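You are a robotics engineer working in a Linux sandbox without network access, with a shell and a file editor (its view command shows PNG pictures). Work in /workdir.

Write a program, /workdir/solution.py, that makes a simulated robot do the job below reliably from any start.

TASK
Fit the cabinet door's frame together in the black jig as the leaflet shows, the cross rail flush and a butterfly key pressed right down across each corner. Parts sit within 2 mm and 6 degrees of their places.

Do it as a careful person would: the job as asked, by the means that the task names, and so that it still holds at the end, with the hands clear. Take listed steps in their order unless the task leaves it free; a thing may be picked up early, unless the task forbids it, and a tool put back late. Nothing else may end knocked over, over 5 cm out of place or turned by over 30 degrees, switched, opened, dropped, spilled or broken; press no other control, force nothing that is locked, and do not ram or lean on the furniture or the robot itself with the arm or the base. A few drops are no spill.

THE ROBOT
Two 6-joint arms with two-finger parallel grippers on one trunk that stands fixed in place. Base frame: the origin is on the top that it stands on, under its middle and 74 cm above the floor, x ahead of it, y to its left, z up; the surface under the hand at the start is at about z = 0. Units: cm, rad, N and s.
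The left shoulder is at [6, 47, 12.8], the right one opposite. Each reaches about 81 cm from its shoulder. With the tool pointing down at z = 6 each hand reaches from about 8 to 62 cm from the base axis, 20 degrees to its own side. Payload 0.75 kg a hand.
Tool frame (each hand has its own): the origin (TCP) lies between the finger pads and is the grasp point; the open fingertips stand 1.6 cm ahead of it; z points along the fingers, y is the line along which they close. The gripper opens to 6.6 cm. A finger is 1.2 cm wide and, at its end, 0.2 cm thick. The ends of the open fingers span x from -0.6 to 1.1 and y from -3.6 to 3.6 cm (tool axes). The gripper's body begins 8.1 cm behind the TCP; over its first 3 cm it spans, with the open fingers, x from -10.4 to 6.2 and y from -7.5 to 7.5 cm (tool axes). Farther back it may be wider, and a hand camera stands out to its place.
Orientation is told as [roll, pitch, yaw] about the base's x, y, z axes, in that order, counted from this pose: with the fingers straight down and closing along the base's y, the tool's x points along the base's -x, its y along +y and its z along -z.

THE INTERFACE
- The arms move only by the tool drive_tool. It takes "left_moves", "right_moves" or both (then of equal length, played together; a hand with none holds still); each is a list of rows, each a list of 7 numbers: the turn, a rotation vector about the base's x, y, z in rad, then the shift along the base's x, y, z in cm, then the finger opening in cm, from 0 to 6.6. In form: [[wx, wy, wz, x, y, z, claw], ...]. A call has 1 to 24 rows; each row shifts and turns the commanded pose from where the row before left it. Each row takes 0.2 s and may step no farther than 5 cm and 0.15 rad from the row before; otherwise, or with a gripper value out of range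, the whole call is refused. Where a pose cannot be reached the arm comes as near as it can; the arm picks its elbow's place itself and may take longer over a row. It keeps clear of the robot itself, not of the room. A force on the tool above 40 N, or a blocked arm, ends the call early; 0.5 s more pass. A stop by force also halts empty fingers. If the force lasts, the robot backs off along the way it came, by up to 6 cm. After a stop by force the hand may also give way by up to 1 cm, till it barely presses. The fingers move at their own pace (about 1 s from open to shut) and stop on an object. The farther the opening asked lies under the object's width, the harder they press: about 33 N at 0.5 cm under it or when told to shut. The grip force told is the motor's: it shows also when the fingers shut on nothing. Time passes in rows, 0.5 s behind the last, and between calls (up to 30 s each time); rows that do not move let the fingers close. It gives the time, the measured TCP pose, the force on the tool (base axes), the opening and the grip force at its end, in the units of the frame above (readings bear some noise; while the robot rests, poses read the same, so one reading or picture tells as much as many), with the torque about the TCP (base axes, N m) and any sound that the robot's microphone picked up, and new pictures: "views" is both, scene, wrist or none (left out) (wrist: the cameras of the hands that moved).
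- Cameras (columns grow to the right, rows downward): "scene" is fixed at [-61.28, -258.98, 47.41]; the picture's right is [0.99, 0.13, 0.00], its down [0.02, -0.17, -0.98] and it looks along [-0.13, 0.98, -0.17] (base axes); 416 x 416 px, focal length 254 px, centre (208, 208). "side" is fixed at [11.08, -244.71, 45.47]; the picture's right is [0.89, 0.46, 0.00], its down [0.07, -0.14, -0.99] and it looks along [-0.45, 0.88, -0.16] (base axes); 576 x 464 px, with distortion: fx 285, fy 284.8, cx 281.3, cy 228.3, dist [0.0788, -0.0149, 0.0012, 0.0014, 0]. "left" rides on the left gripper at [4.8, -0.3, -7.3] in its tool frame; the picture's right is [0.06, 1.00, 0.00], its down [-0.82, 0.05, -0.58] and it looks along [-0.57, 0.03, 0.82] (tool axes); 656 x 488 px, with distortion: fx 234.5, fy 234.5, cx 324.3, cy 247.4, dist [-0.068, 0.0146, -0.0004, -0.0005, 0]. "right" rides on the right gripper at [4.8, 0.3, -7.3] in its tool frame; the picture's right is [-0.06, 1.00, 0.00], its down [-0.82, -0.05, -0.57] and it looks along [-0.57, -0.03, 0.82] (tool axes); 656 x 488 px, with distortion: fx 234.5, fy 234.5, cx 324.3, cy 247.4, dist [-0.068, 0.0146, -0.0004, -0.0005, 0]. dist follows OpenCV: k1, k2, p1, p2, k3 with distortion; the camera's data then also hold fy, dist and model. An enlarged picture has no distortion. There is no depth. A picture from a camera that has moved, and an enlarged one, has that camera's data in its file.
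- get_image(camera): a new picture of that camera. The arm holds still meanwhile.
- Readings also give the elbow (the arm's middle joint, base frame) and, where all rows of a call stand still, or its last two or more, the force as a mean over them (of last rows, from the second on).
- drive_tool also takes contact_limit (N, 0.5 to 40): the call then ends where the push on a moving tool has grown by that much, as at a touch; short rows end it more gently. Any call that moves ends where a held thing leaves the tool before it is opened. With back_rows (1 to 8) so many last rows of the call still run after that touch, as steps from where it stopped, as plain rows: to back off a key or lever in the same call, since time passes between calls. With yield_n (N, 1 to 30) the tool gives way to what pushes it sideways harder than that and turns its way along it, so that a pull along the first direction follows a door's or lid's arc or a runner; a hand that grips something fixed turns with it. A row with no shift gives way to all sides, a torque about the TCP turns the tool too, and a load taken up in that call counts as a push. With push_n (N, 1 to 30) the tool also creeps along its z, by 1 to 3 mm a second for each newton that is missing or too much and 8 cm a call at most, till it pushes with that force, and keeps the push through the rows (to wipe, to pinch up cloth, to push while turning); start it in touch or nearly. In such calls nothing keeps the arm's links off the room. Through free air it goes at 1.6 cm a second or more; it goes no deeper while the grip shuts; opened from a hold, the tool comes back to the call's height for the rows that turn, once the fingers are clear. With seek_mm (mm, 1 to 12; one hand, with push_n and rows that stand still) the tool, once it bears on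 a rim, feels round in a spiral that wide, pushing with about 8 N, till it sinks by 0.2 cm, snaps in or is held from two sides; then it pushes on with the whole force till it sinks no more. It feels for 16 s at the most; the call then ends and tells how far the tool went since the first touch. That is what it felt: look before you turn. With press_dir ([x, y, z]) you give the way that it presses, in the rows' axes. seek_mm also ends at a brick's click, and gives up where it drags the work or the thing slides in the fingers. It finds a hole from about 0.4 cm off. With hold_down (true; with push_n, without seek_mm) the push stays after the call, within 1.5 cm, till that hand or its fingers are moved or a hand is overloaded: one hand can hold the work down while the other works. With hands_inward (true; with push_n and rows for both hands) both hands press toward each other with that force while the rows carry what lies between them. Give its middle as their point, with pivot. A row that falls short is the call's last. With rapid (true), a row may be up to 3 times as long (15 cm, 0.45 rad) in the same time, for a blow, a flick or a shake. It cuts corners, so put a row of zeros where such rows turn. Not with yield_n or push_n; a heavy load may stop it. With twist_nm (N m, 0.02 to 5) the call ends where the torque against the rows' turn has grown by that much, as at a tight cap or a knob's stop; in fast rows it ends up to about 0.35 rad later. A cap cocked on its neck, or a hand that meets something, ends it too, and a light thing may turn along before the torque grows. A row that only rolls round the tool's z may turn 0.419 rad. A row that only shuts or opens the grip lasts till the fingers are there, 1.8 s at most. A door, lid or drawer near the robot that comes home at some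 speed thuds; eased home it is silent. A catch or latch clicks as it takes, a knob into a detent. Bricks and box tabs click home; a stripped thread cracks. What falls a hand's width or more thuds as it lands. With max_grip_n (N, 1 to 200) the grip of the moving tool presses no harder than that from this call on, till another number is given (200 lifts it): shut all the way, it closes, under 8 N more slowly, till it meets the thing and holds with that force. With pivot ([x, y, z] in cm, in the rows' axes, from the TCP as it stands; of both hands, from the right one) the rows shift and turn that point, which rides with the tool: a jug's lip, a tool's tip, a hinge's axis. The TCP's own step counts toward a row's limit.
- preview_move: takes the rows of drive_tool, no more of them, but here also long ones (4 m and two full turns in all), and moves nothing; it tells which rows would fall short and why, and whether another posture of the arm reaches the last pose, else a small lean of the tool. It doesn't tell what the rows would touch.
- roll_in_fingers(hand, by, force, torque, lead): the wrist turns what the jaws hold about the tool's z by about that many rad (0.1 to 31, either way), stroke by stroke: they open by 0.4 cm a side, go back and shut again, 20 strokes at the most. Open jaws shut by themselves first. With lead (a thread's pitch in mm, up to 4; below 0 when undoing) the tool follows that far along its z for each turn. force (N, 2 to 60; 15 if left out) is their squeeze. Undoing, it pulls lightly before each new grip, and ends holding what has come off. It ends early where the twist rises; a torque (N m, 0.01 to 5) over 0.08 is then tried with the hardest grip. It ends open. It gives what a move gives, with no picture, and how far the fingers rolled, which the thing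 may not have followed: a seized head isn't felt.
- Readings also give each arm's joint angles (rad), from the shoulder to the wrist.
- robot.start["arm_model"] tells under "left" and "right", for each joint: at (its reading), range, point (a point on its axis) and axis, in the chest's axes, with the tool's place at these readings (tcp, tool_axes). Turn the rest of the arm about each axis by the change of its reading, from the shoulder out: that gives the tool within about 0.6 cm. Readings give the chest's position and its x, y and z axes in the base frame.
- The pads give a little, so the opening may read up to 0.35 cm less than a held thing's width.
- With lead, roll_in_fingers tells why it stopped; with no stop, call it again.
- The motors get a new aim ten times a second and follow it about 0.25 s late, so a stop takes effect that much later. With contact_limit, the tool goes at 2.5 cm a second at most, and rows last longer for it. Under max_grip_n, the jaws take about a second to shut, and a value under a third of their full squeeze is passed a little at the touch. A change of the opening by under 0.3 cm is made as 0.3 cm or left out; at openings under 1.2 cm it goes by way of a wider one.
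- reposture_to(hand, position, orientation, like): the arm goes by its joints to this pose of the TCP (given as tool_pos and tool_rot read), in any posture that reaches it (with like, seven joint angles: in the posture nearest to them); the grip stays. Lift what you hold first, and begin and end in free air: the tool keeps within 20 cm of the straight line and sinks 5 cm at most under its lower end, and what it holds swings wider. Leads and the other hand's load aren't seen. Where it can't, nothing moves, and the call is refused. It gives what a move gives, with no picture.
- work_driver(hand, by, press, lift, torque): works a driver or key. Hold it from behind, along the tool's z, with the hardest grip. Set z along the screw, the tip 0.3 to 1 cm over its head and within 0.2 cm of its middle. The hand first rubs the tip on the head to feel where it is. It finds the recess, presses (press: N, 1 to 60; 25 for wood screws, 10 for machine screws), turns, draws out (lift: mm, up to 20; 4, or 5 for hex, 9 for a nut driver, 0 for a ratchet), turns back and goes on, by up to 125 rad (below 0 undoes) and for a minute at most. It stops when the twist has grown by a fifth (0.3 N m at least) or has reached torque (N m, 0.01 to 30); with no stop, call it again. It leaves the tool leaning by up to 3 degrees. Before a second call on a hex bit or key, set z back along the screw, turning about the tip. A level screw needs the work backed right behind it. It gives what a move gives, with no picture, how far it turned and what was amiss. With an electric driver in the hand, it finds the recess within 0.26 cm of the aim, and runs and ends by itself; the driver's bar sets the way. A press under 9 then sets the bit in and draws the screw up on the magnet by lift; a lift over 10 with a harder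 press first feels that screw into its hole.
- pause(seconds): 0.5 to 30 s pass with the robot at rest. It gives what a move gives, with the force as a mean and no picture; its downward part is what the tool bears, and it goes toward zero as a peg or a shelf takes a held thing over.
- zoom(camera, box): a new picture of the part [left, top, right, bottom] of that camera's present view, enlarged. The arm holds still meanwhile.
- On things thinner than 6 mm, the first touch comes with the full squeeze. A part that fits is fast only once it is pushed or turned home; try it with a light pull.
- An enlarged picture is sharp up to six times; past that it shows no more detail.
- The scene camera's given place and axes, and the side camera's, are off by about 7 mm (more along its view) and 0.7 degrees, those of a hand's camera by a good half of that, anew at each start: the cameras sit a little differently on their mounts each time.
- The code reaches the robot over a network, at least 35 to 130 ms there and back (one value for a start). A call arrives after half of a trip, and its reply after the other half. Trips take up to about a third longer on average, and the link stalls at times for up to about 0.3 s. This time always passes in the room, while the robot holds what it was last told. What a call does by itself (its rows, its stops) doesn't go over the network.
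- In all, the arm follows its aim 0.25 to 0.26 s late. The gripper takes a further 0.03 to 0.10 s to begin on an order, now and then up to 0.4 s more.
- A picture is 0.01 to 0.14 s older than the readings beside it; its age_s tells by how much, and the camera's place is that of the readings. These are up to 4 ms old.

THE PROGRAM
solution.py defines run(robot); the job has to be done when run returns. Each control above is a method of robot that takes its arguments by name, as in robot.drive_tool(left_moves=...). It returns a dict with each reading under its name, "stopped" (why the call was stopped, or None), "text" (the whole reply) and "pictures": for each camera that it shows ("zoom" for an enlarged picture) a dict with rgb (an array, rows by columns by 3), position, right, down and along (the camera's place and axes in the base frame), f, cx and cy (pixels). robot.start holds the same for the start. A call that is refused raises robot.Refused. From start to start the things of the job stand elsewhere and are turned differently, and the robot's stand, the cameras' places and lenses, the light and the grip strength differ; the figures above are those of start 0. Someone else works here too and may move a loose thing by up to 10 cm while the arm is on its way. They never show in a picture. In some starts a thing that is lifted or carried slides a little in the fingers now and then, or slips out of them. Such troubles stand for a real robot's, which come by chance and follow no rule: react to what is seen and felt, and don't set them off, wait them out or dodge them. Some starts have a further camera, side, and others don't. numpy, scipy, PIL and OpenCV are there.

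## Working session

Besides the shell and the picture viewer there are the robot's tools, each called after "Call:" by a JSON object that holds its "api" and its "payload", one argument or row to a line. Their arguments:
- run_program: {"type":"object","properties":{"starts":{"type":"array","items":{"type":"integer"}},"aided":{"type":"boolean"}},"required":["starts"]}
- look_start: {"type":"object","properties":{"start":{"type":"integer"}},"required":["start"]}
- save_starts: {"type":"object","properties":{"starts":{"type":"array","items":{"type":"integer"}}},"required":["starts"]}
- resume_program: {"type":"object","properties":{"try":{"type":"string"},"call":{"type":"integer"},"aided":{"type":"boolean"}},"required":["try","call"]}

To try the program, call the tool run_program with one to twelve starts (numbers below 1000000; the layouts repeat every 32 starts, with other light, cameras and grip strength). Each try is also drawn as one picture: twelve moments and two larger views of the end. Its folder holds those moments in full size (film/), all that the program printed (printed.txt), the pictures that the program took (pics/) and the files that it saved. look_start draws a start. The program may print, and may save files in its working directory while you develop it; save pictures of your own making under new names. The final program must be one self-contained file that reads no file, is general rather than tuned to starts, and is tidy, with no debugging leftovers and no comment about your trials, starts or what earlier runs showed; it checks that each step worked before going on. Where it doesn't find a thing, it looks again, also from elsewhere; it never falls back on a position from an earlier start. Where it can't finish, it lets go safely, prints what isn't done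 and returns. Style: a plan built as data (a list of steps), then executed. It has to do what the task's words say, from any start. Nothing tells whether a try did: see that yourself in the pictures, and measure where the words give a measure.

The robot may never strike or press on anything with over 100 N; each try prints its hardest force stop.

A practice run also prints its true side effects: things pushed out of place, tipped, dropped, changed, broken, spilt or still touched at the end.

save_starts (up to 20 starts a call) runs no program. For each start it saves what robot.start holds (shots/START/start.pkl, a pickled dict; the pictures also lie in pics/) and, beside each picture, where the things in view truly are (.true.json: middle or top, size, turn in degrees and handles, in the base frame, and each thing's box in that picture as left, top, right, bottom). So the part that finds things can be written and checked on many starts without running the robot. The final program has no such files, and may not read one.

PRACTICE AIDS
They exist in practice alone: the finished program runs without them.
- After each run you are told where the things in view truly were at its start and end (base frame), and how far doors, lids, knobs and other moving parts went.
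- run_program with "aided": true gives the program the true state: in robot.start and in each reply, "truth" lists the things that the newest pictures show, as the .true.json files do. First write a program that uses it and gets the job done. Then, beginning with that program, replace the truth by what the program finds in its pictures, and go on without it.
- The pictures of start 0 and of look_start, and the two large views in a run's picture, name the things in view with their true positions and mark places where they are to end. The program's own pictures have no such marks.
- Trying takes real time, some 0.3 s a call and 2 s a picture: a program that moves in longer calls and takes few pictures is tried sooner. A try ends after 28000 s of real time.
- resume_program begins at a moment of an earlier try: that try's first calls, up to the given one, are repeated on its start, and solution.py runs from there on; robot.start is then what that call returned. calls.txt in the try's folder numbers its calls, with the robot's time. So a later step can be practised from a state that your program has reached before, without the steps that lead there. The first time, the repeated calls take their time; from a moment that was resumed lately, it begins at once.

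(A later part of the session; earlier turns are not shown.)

```bash
cd /workdir; cat src/a_geometry.py src/b_vision.py
```

```text
"""Fit a cabinet door's frame together in its jig.

The jig's frame serves as the world: its origin is the middle of the jig's floor, x runs along the
door's short sides and y along its long rails. Lengths are in cm, angles in rad.

Both arms are first calibrated on the jig through their hand cameras. The parts are found in a top
view made of those cameras' pictures, and measured by fitting their edges.
"""
import contextlib
import itertools
from dataclasses import dataclass

import cv2
import numpy as np
from numpy.linalg import inv, norm
from scipy.optimize import least_squares
from scipy.spatial import ConvexHull
from scipy.spatial.transform import Rotation

UP = np.array([0.0, 0.0, 1.0])


class Trouble(Exception):
    """A step went wrong."""


class NoWay(Trouble):
    """An arm has not moved, for want of a way."""


# ---------------------------------------------------------------------------------------- poses

def pose(position=(0, 0, 0), turn=(0, 0, 0)):
    """4 x 4 pose from a position and a rotation vector, or a stack of poses from stacks."""
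    position, turn = np.broadcast_arrays(np.array(position, float), np.array(turn, float))
    result = np.zeros(position.shape[:-1] + (4, 4))
    turns = Rotation.from_rotvec(turn.reshape(-1, 3).copy()).as_matrix()
    result[..., :3, :3] = turns.reshape(position.shape + (3,))
    result[..., :3, 3] = position
    result[..., 3, 3] = 1
    return result


def level(x, y, z, yaw):
    return pose((x, y, z), UP * yaw)


def raised(frame, height):
    return pose(np.multiply.outer(height, UP)) @ frame


def rotvec(matrix):
    turns = Rotation.from_matrix(matrix[..., :3, :3].reshape(-1, 3, 3)).as_rotvec()
    return turns.reshape(matrix.shape[:-2] + (3,))


def twist(vector):
    return pose(vector[..., :3], vector[..., 3:])


def untwist(frame):
    return np.concatenate([frame[..., :3, 3], rotvec(frame)], -1)


def step_between(start, end):
    """Shift and turn from start to end, both along the axes in which the poses are given."""
    turn = rotvec(end[..., :3, :3] @ start[..., :3, :3].swapaxes(-1, -2))
    return np.concatenate([end[..., :3, 3] - start[..., :3, 3], turn], -1)


def apply(frame, points):
    return np.asarray(points) @ frame[..., :3, :3].swapaxes(-1, -2) + frame[..., None, :3, 3]


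def unit(vectors):
    return vectors / np.maximum(norm(vectors, axis=-1, keepdims=True), 1e-9)


def dot(a, b):
    return (a * b).sum(-1)


def wrap(angle):
    return (angle + np.pi) % (2 * np.pi) - np.pi


def yaw_of(frame):
    return np.arctan2(-frame[..., 0, 1], frame[..., 1, 1])


def tilt_of(frame):
    return np.arccos(np.clip(frame[..., 2, 2], -1, 1))


DOWN = pose(turn=(0, np.pi, 0))


# --------------------------------------------------------------------------------------- shapes

def block(corners):
    """A convex body as its bounding planes."""
    return np.unique(ConvexHull(corners).equations.round(6), axis=0)


def box(*values):
    """All combinations of the values given for each axis."""
    return list(itertools.product(*values))


def lattice(*ranges):
    """Points that fill a box."""
    return box(*(np.linspace(low, high, int((high - low) / 3) + 2) for low, high in ranges))


def circle(radius):
    angles = np.arange(16) * np.pi / 8
    return radius * np.c_[np.cos(angles), np.sin(angles)]


def upright(outline, bottom, top):
    return block([(*corner, z) for corner in outline for z in (bottom, top)])


def rectangle(xs, ys):
    return np.array([(xs[0], ys[0]), (xs[1], ys[0]), (xs[1], ys[1]), (xs[0], ys[1])])


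def mirrored(outline):
    """Complete the half of an outline that has x > 0."""
    outline = np.array(outline, float)
    return np.vstack([outline, outline[::-1] * (-1, 1)])


def ring(outline, z):
    """The sides of an outline at height z, anticlockwise: their ends and their normals."""
    corners = np.c_[np.reshape(outline, (-1, 2)), np.full(len(outline), z)]
    if np.cross(corners, np.roll(corners, -1, 0))[:, 2].sum() < 0:
        corners = corners[::-1]
    ends = np.roll(corners, -1, 0)
    return corners, ends, np.cross(unit(ends - corners), UP)


FACES = np.array([(0, 0, 1), (0, 0, -1), (0, 1, 0), (0, -1, 0)])  # that a part can lie on


class Shape:
    """Upright prisms (foot outline, top outline, bottom, top), kept as points along their edges,
    each with the normals of its two faces, and as convex blocks that hide and obstruct things.
    Of a dim shape, only the edges of the upper face show."""

    def __init__(self, prisms, bevel, spacing, pale=False, dim=False, blocks=None):
        edges = []
        for foot, head, bottom, top in prisms:
            edges += [(a, b, normal, UP) for a, b, normal in zip(*ring(head, top))]
            corners, ends, normals = ring(foot, bottom)
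            for a, b, normal, before in zip(corners, ends, normals, np.roll(normals, 1, 0)):
                edges.append((a, b, normal, -UP))
                if np.cross(before, normal)[2] > 0.6:
                    edges.append((a, a + (top - bottom) * UP, normal, before))
        samples = []
        for a, b, first, second in edges:
            count = int(norm(b - a) / spacing)
            for share in np.arange(1, count) / count:
                samples.append((a + share * (b - a), unit(b - a), first, second))
        self.points, self.along, self.first, self.second = np.array(samples).swapaxes(0, 1)
        self.tops = [np.array(head, float) for _, head, _, _ in prisms if len(head)]
        self.height = max(top for *_, top in prisms)
        self.bevel, self.pale, self.dim = bevel, pale, dim
        self.blocks = blocks or [upright(head, 0, self.height) for head in self.tops]

    def edges_from(self, eye, up):
        """Where the rounded edges appear from eye, the way across them, which of them stand out,
        which bound the upper face, and where that, being better lit, is paler than the beyond."""
        sight, face = unit(eye - self.points), FACES[np.argmax(FACES @ (up + 0.3 * unit(eye)))]
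        middle = self.first + self.second
        upper = np.where((self.first @ face > self.second @ face)[:, None], self.first, self.second)
        seen = dot(upper, sight), dot(middle - upper, sight)
        across = unit(np.cross(self.along, sight))
        outward = across * np.sign(dot(across, middle))[:, None]
        bulge = np.where((np.minimum(*seen) > 0)[:, None], unit(middle), outward)
        core = self.points - self.bevel * middle / (1 + dot(self.first, self.second))[:, None]
        across[dot(across, middle - upper) < 0] *= -1
        return (core + self.bevel * bulge, across, np.maximum(*seen) > 0.25, upper @ face > 0.8,
                (upper @ up > 0.8) & (self.pale | (seen[1] > 0.1)))


THICKNESS, WIDTH, POCKET_FLOOR = 1.8, 4.0, 0.6
KEY_INSET = 2.2  # of a key's middle from the door's edges
DOOR_X, DOOR_Y = 19.0, 26.0
TABLE_Z = -1.5


def tumbled(turn):
    """A turn of a part about its middle."""
    return pose(UP * THICKNESS / 2, turn) @ pose(-UP * THICKNESS / 2)


def mitred_shape(length, socket):
    """A rail or side along x with its outer edge at -y and half a key pocket in each mitre."""
    half = WIDTH / 2
    tip, heel = (length / 2, -half), (length / 2 - WIDTH, half)
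    along, inward = unit(np.array([-1.0, 1.0])), unit(np.array([-1.0, -1.0]))
    pocket = [tip + (KEY_INSET * np.sqrt(2) + a) * along + b * inward
              for a, b in ((-0.49, 0), (-0.905, 1.535), (0.905, 1.535), (0.49, 0))]
    dovetail = [(0.855, half), (1.355, half - 2.01)] if socket else []
    top = mirrored([tip, *pocket, heel, *dovetail])
    return Shape([(mirrored([tip, heel]), top, 0, THICKNESS)], 0.05, 0.2, pale=True)


def cross_shape():
    """A bar along x with a dovetail on the upper half of each end."""
    bar = rectangle((-5.45, 5.45), (-1.29, 1.29))
    tail = np.array([(5.45, -0.78), (7.45, -1.29), (7.45, 1.29), (5.45, 0.78)])
    return Shape([(bar, mirrored([bar[1], *tail, bar[2]]), 0, THICKNESS),
                  *((foot, (), THICKNESS / 2, THICKNESS) for foot in (tail, -tail))],
                 0.04, 0.12, dim=True)


def key_shape():
    outline = [(1.5, -0.84), (1.5, 0.84), (0, 0.425), (-1.5, 0.84), (-1.5, -0.84), (0, -0.425)]
    return Shape([(outline, outline, 0, 2.0)], 0.03, 0.12)


def jig_shape():
    """Four corner stops and four square stops on a board."""
    corner = np.array([(9.55, 13.05), (5.31, 13.05), (5.31, 14.83),
                       (11.33, 14.83), (11.33, 8.81), (9.55, 8.81)])
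    square = rectangle((3.08, 5.48), (6.58, 8.98))
    solids = [box((5.31, 11.33), (13.05, 14.83), (0, 1.0)),
              box((9.55, 11.33), (8.81, 14.83), (0, 1.0)),
              box((3.08, 5.48), (6.58, 8.98), (0, 0.8))]
    prisms, blocks = [], [block(box((-11.35, 11.35), (-14.85, 14.85), (TABLE_Z, 0)))]
    for signs in itertools.product((1, -1), repeat=2):
        prisms += [(corner * signs, corner * signs, 0, 1.0),
                   (square * signs, square * signs, 0, 0.8)]
        blocks += [block(np.multiply(solid, (*signs, 1))) for solid in solids]
    return Shape(prisms, 0.12, 0.3, pale=True, blocks=blocks)


JIG = jig_shape()
OVER_JIG = upright(rectangle((-11.35, 11.35), (-14.85, 14.85)), TABLE_Z, 5)
TABLE = upright(rectangle((-200, 200), (-200, 200)), -20, TABLE_Z)
SANDER = [upright(rectangle((-9.5, 14), (55, 79)), TABLE_Z, 8),  # the machine next to the jig
          upright(circle(3.5) + (2, 66), TABLE_Z, 19)]
FURNITURE = [TABLE, *SANDER, *JIG.blocks]


def placed_blocks(blocks, frame):
    return [planes @ inv(frame) for planes in blocks]


def flattened(blocks, factor):
    """The same blocks, for gaps in which the room above them counts so many times over."""
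    return [planes * np.where(planes[:, 2:3] > 0.9, factor, 1) for planes in blocks]


def gaps_to(blocks, points):
    """For each block, a lower bound on each point's distance from it; below 0 inside."""
    gaps = [(points @ planes[:, :3].T + planes[:, 3]).max(-1) for planes in blocks]
    return np.reshape(gaps, (len(blocks), *points.shape[:-1]))


def gap_to(blocks, points):
    return gaps_to(blocks, points).min(0, initial=np.inf)


def hidden_by(blocks, points, eye):
    """Which points have a block between them and the eye."""
    hidden = np.zeros(len(points), bool)
    for planes in blocks:
        here = points @ planes[:, :3].T + planes[:, 3]
        there = planes[:, :3] @ eye + planes[:, 3]
        crossing = here / np.where(here == there, 1e-9, here - there)
        enters = np.where(here > 0, np.where(there > 0, 2, crossing), 0).max(1)
        leaves = np.where((here <= 0) & (there > 0), crossing, 1).min(1)
        hidden |= (enters < leaves) & (leaves * norm(eye - points, axis=1) > 0.15)
    return hidden


def finger_corners(opening, side, margin=0.0):
    """One finger, in the tool's frame."""
    inner = opening / 2 - margin
    tip = box((-0.2 - margin, 0.9 + margin), (inner, opening / 2 + 0.2 + margin), [1.6 + margin])
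    root = box((-1.4 - margin, 3.65 + margin), (inner, opening / 2 + 2.0 + margin), [-7.3])
    return np.array(tip + root) * (1, side, 1)


TIP = np.array([0.35, 0, 1.6])
PALM = [lattice((-2.5, 4), (-7.5, 7.5), (-11, -7.5)),
        lattice((-10.4, 6.2), (-2.2, 2.2), (-13, -7.2)),
        lattice((-4, 4), (-4, 4), (-24, -16))]


def hand_blocks(opening):
    return [block(corners) for corners in (*PALM, *(finger_corners(opening, s) for s in (1, -1)))]


def hand_points(opening):
    """Points all over the hand, in the tool's frame."""
    fingers = np.array([finger_corners(opening, side) for side in (1, -1)])
    tips, roots = fingers[:, :4].reshape(-1, 3), fingers[:, 4:].reshape(-1, 3)
    shares = (0, 0.07, 0.15, 0.25, 0.4, 0.6, 0.8)
    return np.vstack(PALM + [tips + share * (roots - tips) for share in shares])
# --------------------------------------------------------------------------------------- vision

def camera_pose(picture):
    axes = np.column_stack([picture["right"], picture["down"], picture["along"]])
    return pose(picture["position"], rotvec(axes))


class View:
    """A picture from a hand's camera, placed in the world by that arm's calibration."""

    def __init__(self, arm, picture):
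        self.arm, self.width = arm, arm.width
        self.joints = arm.joints_for(camera_pose(picture) @ inv(arm.mount), arm.joints)
        self.image = cv2.GaussianBlur(picture["rgb"].astype(np.float32), (0, 0), 0.7)
        self.focal = picture["f"]
        self.centre = np.array([picture["cx"], picture["cy"]]) - 0.5
        self.distortion = picture.get("dist", np.zeros(5))
        self.refresh()

    def refresh(self):
        self.tool, self.camera = self.arm.tool(self.joints), self.arm.camera(self.joints)
        self.eye = self.camera[:3, 3]

    def project(self, points):
        local = (points - self.eye) @ self.camera[:3, :3]
        ray = local[..., :2] / np.maximum(local[..., 2:], 0.1)
        r2, xy = dot(ray, ray)[..., None], ray[..., :1] * ray[..., 1:]
        k1, k2, p1, p2, k3 = self.distortion
        bent = (ray * (1 + r2 * (k1 + r2 * (k2 + r2 * k3)))
                + 2 * xy * (p1, p2) + (r2 + 2 * ray ** 2) * (p2, p1))
        return self.focal * bent + self.centre

    def colours(self, points):
        """The colours at a table (rows x columns x 3) of points."""
        pixels = self.project(points).astype(np.float32)
        return cv2.remap(self.image, pixels, None, cv2.INTER_LINEAR, borderMode=cv2.BORDER_REPLICATE)

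    def shows(self, points, screens=(), margin=0.25):
        """Which points are in the picture, clear of the fingers and of the blocks in screens."""
        pixels = self.project(points)
        shown = ((pixels > 4) & (pixels < np.subtract(self.image.shape[1::-1], 5))).all(1)
        fingers = [block(apply(self.tool, finger_corners(self.width, side, margin)))
                   for side in (1, -1)]
        shown[shown] = ~hidden_by([*fingers, *screens], points[shown], self.eye)
        return shown

    def match(self, shape, frame, screens, margin, radius):
        """Look across each visible edge point of a shape for the step in colour that it makes.

        Gives the points and the ways across (in the shape's frame), how far off the steps are,
        how strong they are, and the size of a pixel there."""
        eye = apply(inv(frame), self.eye)[0]
        points, across, facing, on_top, paler = shape.edges_from(eye, frame[2, :3])
        chosen = facing & (on_top | (radius < 0.35 and not shape.dim))
        chosen[chosen] = self.shows(apply(frame, points[chosen]), screens, margin)
        points, across, along = points[chosen], across[chosen], shape.along[chosen]
        if not len(points):
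            return points, across, *np.zeros((3, 0))
        pixel = (apply(frame, points) - self.eye) @ self.camera[:3, 2] / self.focal
        reach = np.maximum(radius, 1.5 * pixel)[:, None]
        shares = np.linspace(-1, 1, 25)
        offsets, half = reach * shares, np.maximum(pixel[:, None], reach / 12)

        def profile(distances):
            line = points[:, None] + across[:, None] * distances[..., None]
            return sum(self.colours(apply(frame, line + (side * along)[:, None]))
                       for side in (-0.06, 0, 0.06)) / 3

        inner, outer = profile(offsets - half), profile(offsets + half)
        step = (inner - outer) / (20 + (inner + outer).mean((1, 2), keepdims=True) / 2)
        light = step.mean(2, keepdims=True)
        strength = norm(light + 2.5 * (step - light), axis=2)
        strength[paler[chosen]] *= light[paler[chosen], :, 0] > 0
        before, here, after = strength[:, :-2], strength[:, 1:-1], strength[:, 2:]
        peaks = here * (here >= before) * (here > after)
        merit = np.minimum(peaks, 0.2 + 0.2 * peaks) * np.exp(-shares[1:-1] ** 2)
        best = np.arange(len(points)), merit.argmax(1)
        between = (before - after)[best] / np.minimum(2 * (before - 2 * here + after)[best], -1e-6)
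        found = offsets[:, 1:-1][best] + np.clip(between, -0.5, 0.5) * reach[:, 0] / 12
        return points, across, found, peaks[best], pixel


@dataclass
class Fit:
    frame: np.ndarray        # the shape's pose
    information: np.ndarray  # inverse covariance of a twist in the shape's frame
    score: float             # the share of its visible edge points that the pictures bear out
    count: int               # how many edge points are visible

    @property
    def evidence(self):
        return (self.score - 0.5) * self.count


def fit(shape, start, views, spread, radii, screens=(), margin=0.25):
    """Move a shape from start, where it lies to within spread (a twist), onto the pictured edges,
    looking for them within each of the radii in turn, but not within margin of the fingers."""
    prior, frame = np.diag(1 / np.square(spread)), start
    for radius in radii:
        points, across, found, strength, pixel = (
            np.concatenate(column) for column in
            zip(*(view.match(shape, frame, screens, margin, radius) for view in views)))
        jacobian = np.c_[across, np.cross(points, across)]
        noise = np.hypot(0.5 * pixel, max(0.02, 0.2 * radius))
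        so_far, change = untwist(inv(start) @ frame), np.zeros(6)
        for loose in (4, 3, 2, 1.5, 1.5):
            misfit = (found - jacobian @ change) / noise
            weights = (strength > 0.03) / (1 + (misfit / loose) ** 2) ** 2 / (4 * noise ** 2)
            information = jacobian.T @ (weights[:, None] * jacobian)
            change = np.linalg.solve(information + prior,
                                     jacobian.T @ (weights * found) - prior @ so_far)
        frame = frame @ twist(change)
    agrees = (strength > 0.05) & (abs(found - jacobian @ change) < 1.3 * noise)
    return Fit(frame, information, agrees.sum() / max(len(agrees), 1), len(agrees))


class Grid:
    """Square cells on a level plane; a map over them has y down its rows and x along them."""

    def __init__(self, low, high, z, cell):
        xs, ys = (np.arange(a, b, cell) for a, b in zip(low[:2], high[:2]))
        self.points = np.dstack([*np.meshgrid(xs, ys), np.full((len(ys), len(xs)), z)])
        self.cell = cell

    def paint(self, view, screens=()):
        """What a view shows of the plane, and where it shows it."""
        shown = view.shows(self.points.reshape(-1, 3), screens).reshape(self.points.shape[:2])
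        return view.colours(self.points), shown

    def stencil(self, outlines, yaw, radius, scale=1.0):
        """The outlines turned by yaw, filled in on a square of cells."""
        size = int(radius / self.cell)
        stencil = np.zeros((2 * size + 1, 2 * size + 1), np.uint8)
        turn = level(0, 0, 0, yaw)[:2, :2] * scale / self.cell
        corners = [np.round((outline @ turn.T + size) * 16).astype(np.int32) for outline in outlines]
        return cv2.fillPoly(stencil, corners, 1, shift=4).astype(np.float32)


def spot_jig(view, around):
    """Where the jig's pattern of pale stops on a dark board best fits a view, and how well."""
    grid = Grid(around - 45, around + 45, around[2], 0.4)
    colours, shown = grid.paint(view)
    light = np.log(colours.mean(2) + 10)
    light = np.where(shown, np.clip(light - np.median(light[shown]), -0.4, 0.4), 0)
    light = cv2.GaussianBlur(light.astype(np.float32), (0, 0), 1.2)
    best = (-np.inf, None)
    for yaw, scale in itertools.product(np.arange(-15, 15) * np.pi / 30, (0.9, 1.0, 1.1)):
        stops = grid.stencil(JIG.tops, yaw, 21, scale)
        board = grid.stencil([rectangle((-11.3, 11.3), (-14.8, 14.8))], yaw, 21, scale) * (1 - stops)
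        near = cv2.dilate(stops, np.ones((9, 9))) * board
        kernel = 2 * stops / stops.sum() - board / board.sum() - near / near.sum()
        scores = cv2.filter2D(light, -1, kernel, borderType=cv2.BORDER_CONSTANT)
        if scores.max() > best[0]:
            spot = grid.points[np.unravel_index(scores.argmax(), scores.shape)]
            spot = view.eye + (spot - view.eye) / scale
            best = (scores.max(), level(*(spot - JIG.height * UP), yaw))
    return best
```

```bash
cd /workdir; cat src/b_finding.py src/c_arm.py
```

```text
# ------------------------------------------------------------------------------- finding things

ON_EDGE = box((np.pi / 2, -np.pi / 2), [0], [0])
BAR_FALLS = (*box([0], np.add.outer((0, np.pi), (0, 0.1, -0.1, 0.22, -0.22)).flat, [0]), *ON_EDGE)
KEY_FALLS = (*box((0, 0.5, -0.5), (0, 0.4, -0.4), (0, 0.4, -0.4)), *ON_EDGE, (0, np.pi / 2, 0))


@dataclass
class Grip:
    yaw: float   # of the hand against the part
    span: float  # the part's width between the fingers
    slack: tuple = (0.4, 0.1, 0.4, 0.012, 0.08, 0.012)  # how it may shift and turn there
    cost: float = 0


@dataclass(eq=False)
class Kind:
    name: str
    shape: Shape
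    count: int
    approach: tuple               # the stations on its way in, as (y, z) from its place
    grips: tuple                  # the first serves to fit it, the others only to lay it elsewhere
    grip_spots: tuple = (0,)      # where along it the fingers may hold it
    grip_height: float = 0.45     # of the fingertips over its underside
    turns: tuple = (0,)           # the turns about the vertical that leave it the same
    tight_way: float = np.pi / 2  # the direction in which its fit is the closest
    guided: tuple = (0.7, 0.7)    # from how far over it on its place guides it, along x and y
    home: tuple = (0.18, 0.3)     # how far over its place it may be let go, at first and at last
    proud: float = 0              # how far it may stand out for a press to take it home
    falls: tuple = BAR_FALLS      # the turns that a fall may leave it with


LOOSELY = (0.3, 0.3, 0.4, 0.1, 0.1, 0.1)
RAIL = Kind("long rail", mitred_shape(DOOR_Y, True), 2, ((0, 1.35),), (Grip(0, WIDTH),),
            grip_spots=(-1.3, 1.3, -3, 3, -5, 5))
# A side comes in from outside, just over the stops, so that its mitres push the rails into line.
SIDE = Kind("short side", mitred_shape(DOOR_X, False), 2, ((-0.35, 2.15), (-0.35, 1.5), (0, 1.35)),
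            (Grip(0, WIDTH),), grip_spots=(0, -1.5, 1.5, -3, 3))
CROSS = Kind("cross rail", cross_shape(), 1, ((0, 2.15),), (Grip(0, 2.58),),
             grip_spots=(0, -1.5, 1.5, -3, 3), turns=(0, np.pi), tight_way=0,
             guided=(1.5, 0.6), home=(0.18, 0.6), proud=1.1)
KEY = Kind("butterfly key", key_shape(), 4, ((0, 1.55),),
           (Grip(np.pi / 2, 3.0, (0.1, 0.4, 0.4, 0.15, 0.012, 0.03)), Grip(0, 1.35, LOOSELY, 0.4),
            Grip(np.pi / 2 + 0.5, 3.4, LOOSELY, 2), Grip(np.pi / 2 - 0.5, 3.4, LOOSELY, 2)),
           grip_height=1.1, turns=(0, np.pi), tight_way=0, guided=(0.9, 0.9), home=(0.7, 0.8),
           proud=0.65, falls=KEY_FALLS)
KINDS = (RAIL, SIDE, CROSS, KEY)


@dataclass(eq=False)
class Part:
    kind: Kind
    frame: np.ndarray
    seen: Fit = None  # by which it was found

    @property
    def blocks(self):
        return placed_blocks(self.kind.shape.blocks, self.frame)

    @property
    def points(self):
        return apply(self.frame, self.kind.shape.points)

    @property
    def roll(self):
        """By how many quarter turns about its length it lies on another face than it should."""
        return round(np.arctan2(self.frame[2, 1], self.frame[2, 2]) / (np.pi / 2))


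def distinct(parts):
    """The parts without those that overlap an earlier one of the same wood."""
    kept = []
    for part in parts:
        shape = part.kind.shape
        core = apply(part.frame, shape.points * (0.8, 0.5, 0) + UP * shape.height / 2)
        if all((gap_to(other.blocks, core) < 0).mean() < 0.2
               for other in kept if other.kind.shape.pale == shape.pale):
            kept.append(part)
    return kept


class TopView:
    """The table from above, merged from the views that look the most steeply down on each spot."""

    def __init__(self, views, low, high):
        self.grid, self.views = Grid(low, high, TABLE_Z + THICKNESS, 0.2), views
        total, weights = 0, 1e-9
        for view in views:
            colours, shown = self.grid.paint(view)
            weight = (shown * unit(view.eye - self.grid.points)[..., 2] ** 12)[..., None]
            total, weights = total + colours * weight, weights + weight
        shown = weights[..., 0] > 1e-4
        bare = shown & (gap_to([OVER_JIG], self.grid.points) > 1)
        colours = total / weights
        colours[~shown] = usual = np.median(colours[bare], axis=0)
        table = cv2.medianBlur(np.where(bare[..., None], colours, usual).astype(np.uint8), 101)
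        red, green, blue = np.log((colours + 10) / (table + 10.0)).astype(np.float32).transpose(2, 0, 1)
        self.light = (red + green + blue) / 3
        self.red = 2 * red - green - blue
        self.white = np.log(colours.min(2) + 10).astype(np.float32)

    def spots(self, likeness, outlines, yaws, least):
        """Scores and poses, best first, at which outlines enclose a patch of high likeness."""
        radius = norm(np.vstack(outlines), axis=1).max() + 1.5
        best, turns = np.zeros((2, *likeness.shape))
        for yaw in yaws:
            inside = self.grid.stencil(outlines, yaw, radius)
            around = cv2.dilate(inside, np.ones((9, 9))) - inside
            scores = cv2.filter2D(likeness, -1, inside / inside.sum() - around / around.sum(),
                                  borderType=cv2.BORDER_CONSTANT)
            turns, best = np.where(scores > best, yaw, turns), np.maximum(scores, best)
        while best.max() > least:
            cell = np.unravel_index(best.argmax(), best.shape)
            yield best[cell], level(*self.grid.points[cell][:2], TABLE_Z, turns[cell])
            best[norm(self.grid.points - self.grid.points[cell], axis=2) < 2.5] = 0

    def spots_of(self, kind, least, scale=1.0, doubtful=False):
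        """Where the wood and the outline of a kind show. doubtful cells count neither way."""
        if kind.shape.pale:
            likeness = np.where(doubtful, np.float32(0.4), np.clip(self.light / 0.3, 0, 1))
        else:
            likeness = np.clip(self.red / 0.3, 0, 1) * (self.light < 0.05) * (self.red < 0.6)
        yaws = np.arange(0, 2 * np.pi / len(kind.turns), 0.08 if kind.shape.pale else 0.12)
        return self.spots(likeness, [scale * top for top in kind.shape.tops], yaws, least)

    def flat_parts(self, barred):
        """The parts that lie flat on the table outside the barred blocks, the surest first."""
        candidates = []
        for kind in KINDS:
            spots = ((likeness, frame) for likeness, frame in self.spots_of(kind, 0.4)
                     if gap_to(barred, frame[:3, 3] + UP) > 0)
            for likeness, frame in itertools.islice(spots, 8):
                points = Part(kind, frame).points[::5]
                views = sorted(self.views, key=lambda view: (
                    view.shows(points) * unit(view.eye - points)[:, 2] ** 2).sum())
                fits = [fit(kind.shape, frame, [view], (1, 1, 0.1, 0.01, 0.01, 0.1),
                            (0.8, 0.5, 0.3, 0.2)) for view in views[-3:]]
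                score = np.average([seen.score for seen in fits],
                                   weights=[seen.count + 1 for seen in fits])
                if score > 0.68 and likeness * score > 0.46:
                    seen = max(fits, key=lambda seen: seen.evidence)
                    candidates.append((likeness * score, Part(kind, seen.frame, seen)))
        return [part for _, part in sorted(candidates, key=lambda candidate: -candidate[0])]

    def fallen_parts(self, kind, views, known):
        """The parts of a kind that may lie here in any way, on the table or on the known things,
        as views from different sides show them."""
        eye, shape, spread = self.views[0].eye, kind.shape, (1, 1, 1, 0.2, 0.2, 0.2)
        screens = [*JIG.blocks, *(planes for part in known for planes in part.blocks)]
        solid = [TABLE, *JIG.blocks, *placed_blocks(screens, pose(UP * (POCKET_FLOOR - THICKNESS)))]
        doubtful = hidden_by(screens, self.grid.points.reshape(-1, 3), eye)
        spots = self.spots_of(kind, 0.2, 1.06, doubtful.reshape(self.light.shape))
        for _, spot in itertools.islice(spots, 8):
            sight = spot[:3, 3] + THICKNESS * UP - eye
            for top, fall in itertools.product((0.3, 1.5, 2.7, 3.8), kind.falls):
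                under = eye + sight * (top - eye[2]) / sight[2] - shape.height * UP
                start = level(*under, yaw_of(spot)) @ tumbled(fall)
                seen = fit(shape, start, views, spread, (1, 0.7, 0.5), screens)
                if seen.score > 0.6:
                    seen = fit(shape, seen.frame, views, spread, (0.3, 0.2, 0.2), screens)
                    part = Part(kind, seen.frame, seen)
                    if (seen.score > 0.65 and seen.count > 0.35 * len(shape.points)
                            and norm(seen.frame[2, :3] - start[2, :3]) < 0.3
                            and gap_to(solid, part.points).min() > -0.3
                            and gap_to([TABLE, *screens], part.points).min() < 0.5):
                        yield part

    def tall_things(self):
        """Blocks around the leaflet, found by its white foot behind the jig, and the red sleeve."""
        edge = np.clip((self.white - np.roll(self.white, 6, axis=1)) / 0.15, -1, 1)
        feet = self.spots(edge, [rectangle((0, 1.2), (-21, 21))], np.arange(-0.3, 0.3, 0.02), 0.5)
        feet = (frame for _, frame in feet if 12.6 < frame[0, 3] < 25)
        wedge = block([(x, y, z) for x, z in ((-1, 0), (12.5, 27), (20, 0)) for y in (-22.5, 22.5)])
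        sleeves = self.spots(np.clip(self.red / 0.4 - 1, 0, 1), [circle(2.1)], [0], 0.4)
        return ([wedge @ inv(frame) for frame in itertools.islice(feet, 1)]
                + [upright(circle(3.2), 0, 8) @ inv(frame) for _, frame in sleeves])
# ------------------------------------------------------------------------------------------ arm

OPEN = 6.6
REACH = 45  # at which the shoulder's sag and friction are given; they grow with it
SAG = np.array([0, -0.018, -0.013, 0, 0, 0])  # a joint's lag under the arm's weight
SAG_GAIN = np.array([0.6, 0.9, 0.4, 0.4, 0.3, 0.4])
FRICTION = np.array([0.004, 0.011, 0.009, 0.002, 0.002, 0.002])  # a joint's lag behind its aim
STIFFNESS = 25000  # of the big joints, in N cm per rad
MOST_TRIM = np.array([0.3, 0.3, 0, 0, 0, 0.03])  # by which the wrist is aimed past its goal
# Spread of the calibration: base shift and turn, joint offsets, camera shift and turn.
CALIBRATION_SPREAD = np.array([5, 5, 2, 0.003, 0.003, 0.3, 0.001, 0.02, 0.02, 0.07, 0.07, 0.07,
                               0.4, 0.4, 0.6, 0.01, 0.01, 0.01])
AMPLE_PLAY, LEAST_PLAY = 0.07, 0.02  # to a joint's limit: where the arm works, and on its way


def wrist_of(tool):
    return tool[..., :3, 3] - 20 * tool[..., :3, 2]


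class Arm:
    """One arm: its kinematics, its calibration against the jig, and its moves."""

    def __init__(self, robot, side):
        self.robot, self.side = robot, side
        start, used = robot.start, [0, 1, 3, 4, 5, 6]
        model, chest = start["arm_model"][side], np.array(start["chest position"])
        self.zero, self.limits = np.array(model["at"])[used], np.array(model["range"])[used]
        self.axes = unit(np.array(model["axis"])[used])
        self.sense = np.sign(self.axes[0, 2])
        self.pivots = np.array(model["point"])[used] + chest
        self.tool_at_zero = pose(model["tcp"] + chest, rotvec(np.transpose(model["tool_axes"])))
        self.joints, self.opening = self.zero, OPEN
        self.read(start)
        self.aim, self.sag = self.joints, SAG.copy()
        self.trim, self.pushed, self.idle_force = np.zeros(6), 0.0, 0.0
        self.mount = inv(self.chain(self.joints)[0]) @ camera_pose(start["pictures"][side])
        self.base, self.calibration, self.sightings = np.eye(4), np.zeros(18), []
        self.mishaps = []  # poses of the tool at which something went wrong

    # Kinematics

    def chain(self, joints):
        """The tool's pose in the base frame as the robot reads it, and its Jacobian."""
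        turns = pose(turn=self.axes * (joints - self.zero)[..., None])
        turns[..., :3, 3] = self.pivots - dot(turns[..., :3, :3], self.pivots[:, None])
        links = np.stack(list(itertools.accumulate(np.moveaxis(turns, -3, 0), np.matmul)), -3)
        axes = dot(links[..., :3, :3], self.axes[:, None])
        pivots = dot(links[..., :3, :3], self.pivots[:, None]) + links[..., :3, 3]
        tool = links[..., -1, :, :] @ self.tool_at_zero
        jacobian = np.concatenate([np.cross(axes, tool[..., None, :3, 3] - pivots), axes], -1)
        return tool, jacobian.swapaxes(-1, -2)

    def joints_for(self, target, joints):
        """Invert the chain, starting from the joints given."""
        for _ in range(25):
            tool, jacobian = self.chain(joints)
            flipped = jacobian.swapaxes(-1, -2)
            change = np.linalg.solve(flipped @ jacobian + 1e-6 * np.eye(6),
                                     flipped @ step_between(tool, target)[..., None])[..., 0]
            joints = joints + change / np.maximum(1, abs(change).max(-1, keepdims=True) / 0.3)
            if abs(change).max() < 1e-6:
                break
        return joints

    def tool(self, joints=None, calibration=None):
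        """The tool's true pose in the world."""
        joints = self.joints if joints is None else joints
        calibration = self.calibration if calibration is None else calibration
        return self.base @ twist(calibration[:6]) @ self.chain(joints + calibration[6:12])[0]

    def camera(self, joints, calibration=None):
        calibration = self.calibration if calibration is None else calibration
        return self.tool(joints, calibration) @ self.mount @ twist(calibration[12:])

    @property
    def origin(self):
        """The base frame in the world."""
        return self.base @ twist(self.calibration[:6])

    @property
    def shoulder(self):
        return apply(self.origin, self.pivots[1])[0]

    @property
    def rest(self):
        """A pose of the tool that is high up and out of the other arm's way."""
        outwards = pose(self.pivots[1], 0.8 * np.sign(self.pivots[1, 1]) * UP)
        return self.origin @ outwards @ pose((27, 0, 19)) @ DOWN

    def solve(self, goals):
        """Joints for true poses of the tool, and the play that they leave to their limits."""
        targets = inv(self.origin) @ goals
        wrist = wrist_of(targets) - self.pivots[1]
        bearing = np.arctan2(wrist[..., 1], wrist[..., 0])
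        seed = np.zeros(bearing.shape + (6,)) + (0, 0.3, 1.5, 0, 1.3, 0)
        seed[..., 0], seed[..., 5] = self.sense * bearing, self.sense * wrap(bearing - yaw_of(targets))
        joints = self.joints_for(targets, seed)
        reached = norm(step_between(self.chain(joints)[0], targets), axis=-1) < 0.01
        joints = joints - self.calibration[6:12]
        play = np.minimum(joints - self.limits[:, 0], self.limits[:, 1] - joints).min(-1)
        play = np.min([play, (joints[..., 2] - 0.4) / 3, (joints[..., 4] - 0.1) / 2], axis=0)
        return joints, np.where(reached, play, -1)

    def learn(self, view, seen):
        """Recalibrate, given where the jig appears in a view. Like postures count the most."""
        covariance = inv(seen.information + np.diag([0.1] * 3 + [30] * 3))
        self.sightings.append((view.joints, inv(seen.frame) @ view.camera, covariance))
        joints, cameras, covariances = map(np.array, zip(*self.sightings))
        doubt = 0.01 + 0.05 * np.minimum(norm(joints - view.joints, axis=1), 1)
        floor = np.diag([1, 1, 1] + [0.003] * 3) * doubt[:, None, None] ** 2
        weights = inv(np.linalg.cholesky(covariances + floor))

        def misfit(calibration):
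            errors = untwist(self.camera(joints, calibration) @ inv(cameras))
            return np.r_[dot(weights, errors[:, None]).ravel(), calibration / CALIBRATION_SPREAD]

        self.calibration = least_squares(misfit, self.calibration, x_scale=CALIBRATION_SPREAD,
                                         loss="soft_l1", f_scale=3).x
        view.refresh()

    # Readings and pictures

    def read(self, reply):
        turn = Rotation.from_euler("xyz", reply[self.side + "_tool_rot"]).as_rotvec()
        self.joints = self.joints_for(pose(reply[self.side + "_tool_pos"], turn) @ DOWN,
                                      np.array(reply[self.side + "_joint angles"])[[0, 1, 3, 4, 5, 6]])
        self.width = reply[self.side + "_grip_width"]
        self.force = reply[self.side + "_contact_force"][2]

    @property
    def give(self):
        """By how much the tool yields to each newton from below."""
        return np.square(self.chain(self.joints)[1][2]).sum() / STIFFNESS

    @property
    def push(self):
        """How hard the tool bears down. Friction can feign that in the force as read and in the
        way that the tool has failed to make, so both have to tell of it."""
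        return min(self.force - self.idle_force + 1, self.pushed / self.give)

    def look(self):
        view = View(self, self.robot.get_image(camera=self.side)["pictures"][self.side])
        self.joints = view.joints
        return view

    def zoom(self, view, points):
        """An enlarged picture of the part of a view that holds the points."""
        size = np.array(view.image.shape[1::-1])
        pixels = np.clip(view.project(points), 0, size)
        half = np.maximum(np.ptp(pixels, axis=0) / 2 + 10, size / 10)
        middle = np.clip((pixels.min(0) + pixels.max(0)) / 2, half, size - half)
        corners = np.clip([middle - half, middle + half], 0, size).astype(int)
        reply = self.robot.zoom(camera=self.side, box=corners.ravel().tolist())
        return View(self, reply["pictures"]["zoom"])

    # Moves

    def drive(self, aims, **options):
        """Lead the joints' aims through a list."""
        tools = self.chain(np.vstack([self.aim, aims]))[0]
        rows = []
        for step in step_between(tools[:-1], tools[1:]):
            count = int(max(norm(step[:3]) / 4.5, norm(step[3:]) / 0.14)) + 1
            rows += [[*map(float, np.roll(step, 3) / count), float(self.opening)]] * count
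        for first in range(0, len(rows), 24):
            moves = {self.side + "_moves": rows[first:first + 24]}
            reply = self.robot.drive_tool(**moves, **options)
            self.read(reply)
            if reply["stopped"] or "out of reach" in reply["text"]:
                self.aim = self.joints
                self.mishaps.append(self.tool(aims[-1]))
                raise Trouble(f"the {self.side} arm was stopped ({reply['stopped']})")
        self.aim = aims[-1]

    def take_command(self):
        """Give the arm a pose outright, so that the aim which rows count from is known."""
        goal = raised(self.chain(self.joints)[0], 1)
        angles = Rotation.from_matrix((goal @ DOWN)[:3, :3]).as_euler("xyz")
        self.read(self.robot.reposture_to(hand=self.side, position=goal[:3, 3].tolist(),
                                          orientation=angles.tolist(),
                                          like=np.insert(self.joints, 2, 0).tolist()))
        self.aim = self.joints_for(goal, self.joints)

    def burden(self, joints):
        """By what factor the sag and the friction of each joint have grown."""
        burden = np.ones(joints.shape)
        burden[..., 1] = abs(self.chain(joints)[1][..., 2, 1]) / REACH
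        return burden

    def follow(self, path, trend=0):
        """Go through free air along a list of joint values, leading each joint by its sag and its
        friction, ready to go on by trend. Where the joints end up tells more about the sag."""
        trail = np.vstack([self.joints, path])
        lead = np.tanh((np.diff(trail, axis=0) + trend) / 0.002)
        burden = self.burden(path)
        aims = path + burden * (self.sag + FRICTION * lead)
        self.drive([*aims, aims[-1]])
        self.trim, self.pushed, self.idle_force = np.zeros(6), 0.0, np.clip(self.force, 0, 5)
        way = np.round(lead[-1]) * ((self.joints - trail[-2]) * lead[-1] > 0.001)
        lag = (self.aim - self.joints) / burden[-1] - self.sag
        lag -= np.where(way, way * FRICTION, np.clip(lag, -FRICTION, FRICTION))
        self.sag = np.clip(self.sag + SAG_GAIN * lag, SAG - 0.025, SAG + 0.025)

    def relax(self):
        """Take the strain out of the arm, so that it doesn't spring when it is set free."""
        self.drive([self.joints + self.burden(self.joints) * self.sag] * 2)

    def creep(self, miss, sink, wiggle=None):
        """A small step: down by sink, and sideways to make up for a miss. That is left to the
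        wrist, which hardly sticks. A wiggle goes from there to either side and back. The way
        down that the tool fails to make adds up in pushed: it bears on something."""
        jacobian, height = self.chain(self.joints + self.calibration[6:12])[1], self.tool()[2, 3]

        def by_wrist(step):
            wanted = (*step[:2] @ self.origin[:2, :2], step[5])
            return np.r_[0, 0, 0, np.linalg.solve(jacobian[[0, 1, 5], 3:], wanted)]

        self.trim = np.clip(self.trim + 0.5 * miss, -MOST_TRIM, MOST_TRIM)
        aim = np.r_[self.aim[:3], (self.joints + self.sag)[3:]] + by_wrist(miss + self.trim)
        aim += np.linalg.solve(jacobian, (0, 0, -sink - jacobian[2] @ (aim - self.aim), 0, 0, 0))
        if wiggle is None:
            self.drive([aim, aim])
        else:
            swings = (0.5, 1, 1, 0.5, 0, -0.5, -1, -1, -0.5, 0, 0)
            self.drive(aim + np.outer(swings, by_wrist(wiggle)))
        self.pushed = max(0, self.pushed + sink + self.tool()[2, 3] - height)

    def miss(self, goal, held):
        """The step that takes a frame which rides on the tool to a goal."""
        return step_between(self.tool() @ held, goal)

    def close_in(self, goal, held):
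        """Come down most of the way to a goal below, which sets the sticky joints going."""
        for share in (0.7, 0.5):
            above = -self.miss(goal, held)[2]
            if above > 0.6:
                heights = share * above - np.array([0, 1.5])
                (here, below), play = self.solve(raised(goal, heights) @ inv(held))
                if play.min() < 0:
                    raise NoWay(f"the {self.side} arm is at the end of its reach")
                self.follow(here[None], below - here)

    def lower(self, goal, held, within, lever):
        """Creep down to a goal, or to a touch just above it, and on until it is met sideways, also
        at a lever's distance."""
        for _ in range(16):
            miss = self.miss(goal, held)
            down = -miss[2] < (0.12 if self.push < 6 else 0.5)
            if down and np.hypot(norm(miss[:2]), lever * miss[5]) < within:
                break
            if self.push > 16:
                raise Trouble(f"something is under the {self.side} hand")
            self.creep(miss, 0 if down else min(-0.7 * miss[2], 0.4))

    def line(self, start, goal, pull=0.0):
        """Poses from start to goal that swing the wrist about the shoulder, drawn in by pull."""
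        turned = np.diff(self.solve(np.array([start, goal]))[0], axis=0)[0] * self.sense
        wrists = wrist_of(np.array([start, goal])) - self.shoulder
        radii, bearings = np.hypot(*wrists.T[:2]), np.arctan2(wrists[:, 1], wrists[:, 0])
        swing, spin = turned[0], turned[0] - turned[5]
        swing += wrap(bearings[1] - bearings[0] - swing)
        spin += wrap(yaw_of(goal) - yaw_of(start) - spin)
        lean = rotvec(level(0, 0, 0, -spin) @ goal @ inv(start))
        length = norm([swing * radii.mean(), np.ptp(radii) + 2 * abs(pull), np.ptp(wrists[:, 2])])
        count = int(max(length / 2.5, (abs(spin) + norm(lean)) / 0.1)) + 2
        share = np.arange(1, count + 1) / count
        share -= np.sin(2 * np.pi * share) / (4 * np.pi)
        radius = np.interp(share, (0, 1), radii) - pull * np.sin(np.pi * share)
        bearing = bearings[0] + swing * share
        frames = pose(turn=np.outer(share * spin, UP)) @ pose(turn=np.outer(share, lean)) @ start
        wrists = self.shoulder + radius[:, None] * np.c_[np.cos(bearing), np.sin(bearing), 0 * share]
        frames[:, :3, 3] += wrists - wrist_of(frames)
        frames[:, 2, 3] = np.interp(share, (0, 1), (start[2, 3], goal[2, 3]))
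        return frames

    def route(self, start, goal, points, obstacles, lowest):
        """Joints along a way that keeps points of the tool's frame off the obstacles, and between
        its ends above the height lowest, or None."""
        ends = np.array([start, goal])
        margins = np.minimum(0.8, gaps_to(obstacles, apply(ends, points)).min((1, 2)) - 0.1)
        bottoms = apply(ends, points)[..., 2].min(1)
        for height, pull in itertools.product((lowest, 4, 10, 22), (0, 6, -6, 12, -12, 20)):
            stations = [start, *raised(ends, np.maximum(height - bottoms, 0)), goal]
            legs = [self.line(a, b, p) for a, b, p in zip(stations, stations[1:], (0, pull, 0))
                    if p or not np.allclose(a, b)]
            frames = np.vstack(legs or [[goal]])
            if all(gaps_to(obstacles, apply(frames, points)).min((1, 2)) > margins):
                path, play = self.solve(frames)
                if (play[len(play) // 4:].min() > 0 and play.min() > -0.5 and play[-1] > LEAST_PLAY
                        and abs(np.diff(path, axis=0)).max(initial=0) < 0.6):
                    return path
        return None

    def lift(self, height):
        """Go straight up, as far as the arm reaches."""
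        path, play = self.solve(raised(self.tool(), np.linspace(0, height, int(height / 1.2) + 2)))
        self.follow(path[1:][play[1:] > -0.02] if play[1] > -0.02 else self.joints[None])

    def slide(self, goal):
        """Go straight to a pose nearby."""
        path, play = self.solve(self.line(self.tool(), goal))
        if play.min() < -0.02:
            raise NoWay(f"the {self.side} arm is at the end of its reach")
        self.follow(path)

    def grip(self, opening):
        self.opening = opening
        try:
            self.drive([self.aim] * 2)
        except Trouble:
            self.take_command()

    def viewpoints(self, target, distance, turn, slant):
        """Poses within reach, turned from straight down, that show target. The first are those
        that lean outwards by slant."""
        away = target - self.shoulder
        lean, way = np.array(box(np.arange(0, 1.1, 0.1), (0, 1, -1, 2, -2, np.pi))).T
        heading = np.arctan2(away[1], away[0]) + way
        leans = pose(target, lean[:, None] * np.c_[np.sin(heading), -np.cos(heading), 0 * lean])
        goals = leans @ pose(turn=turn) @ DOWN @ pose((-2, 0, -distance))
        goals = goals[np.argsort(abs(lean - slant) + 0.15 * abs(way))]
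        return goals[self.solve(goals)[1] > AMPLE_PLAY]
```

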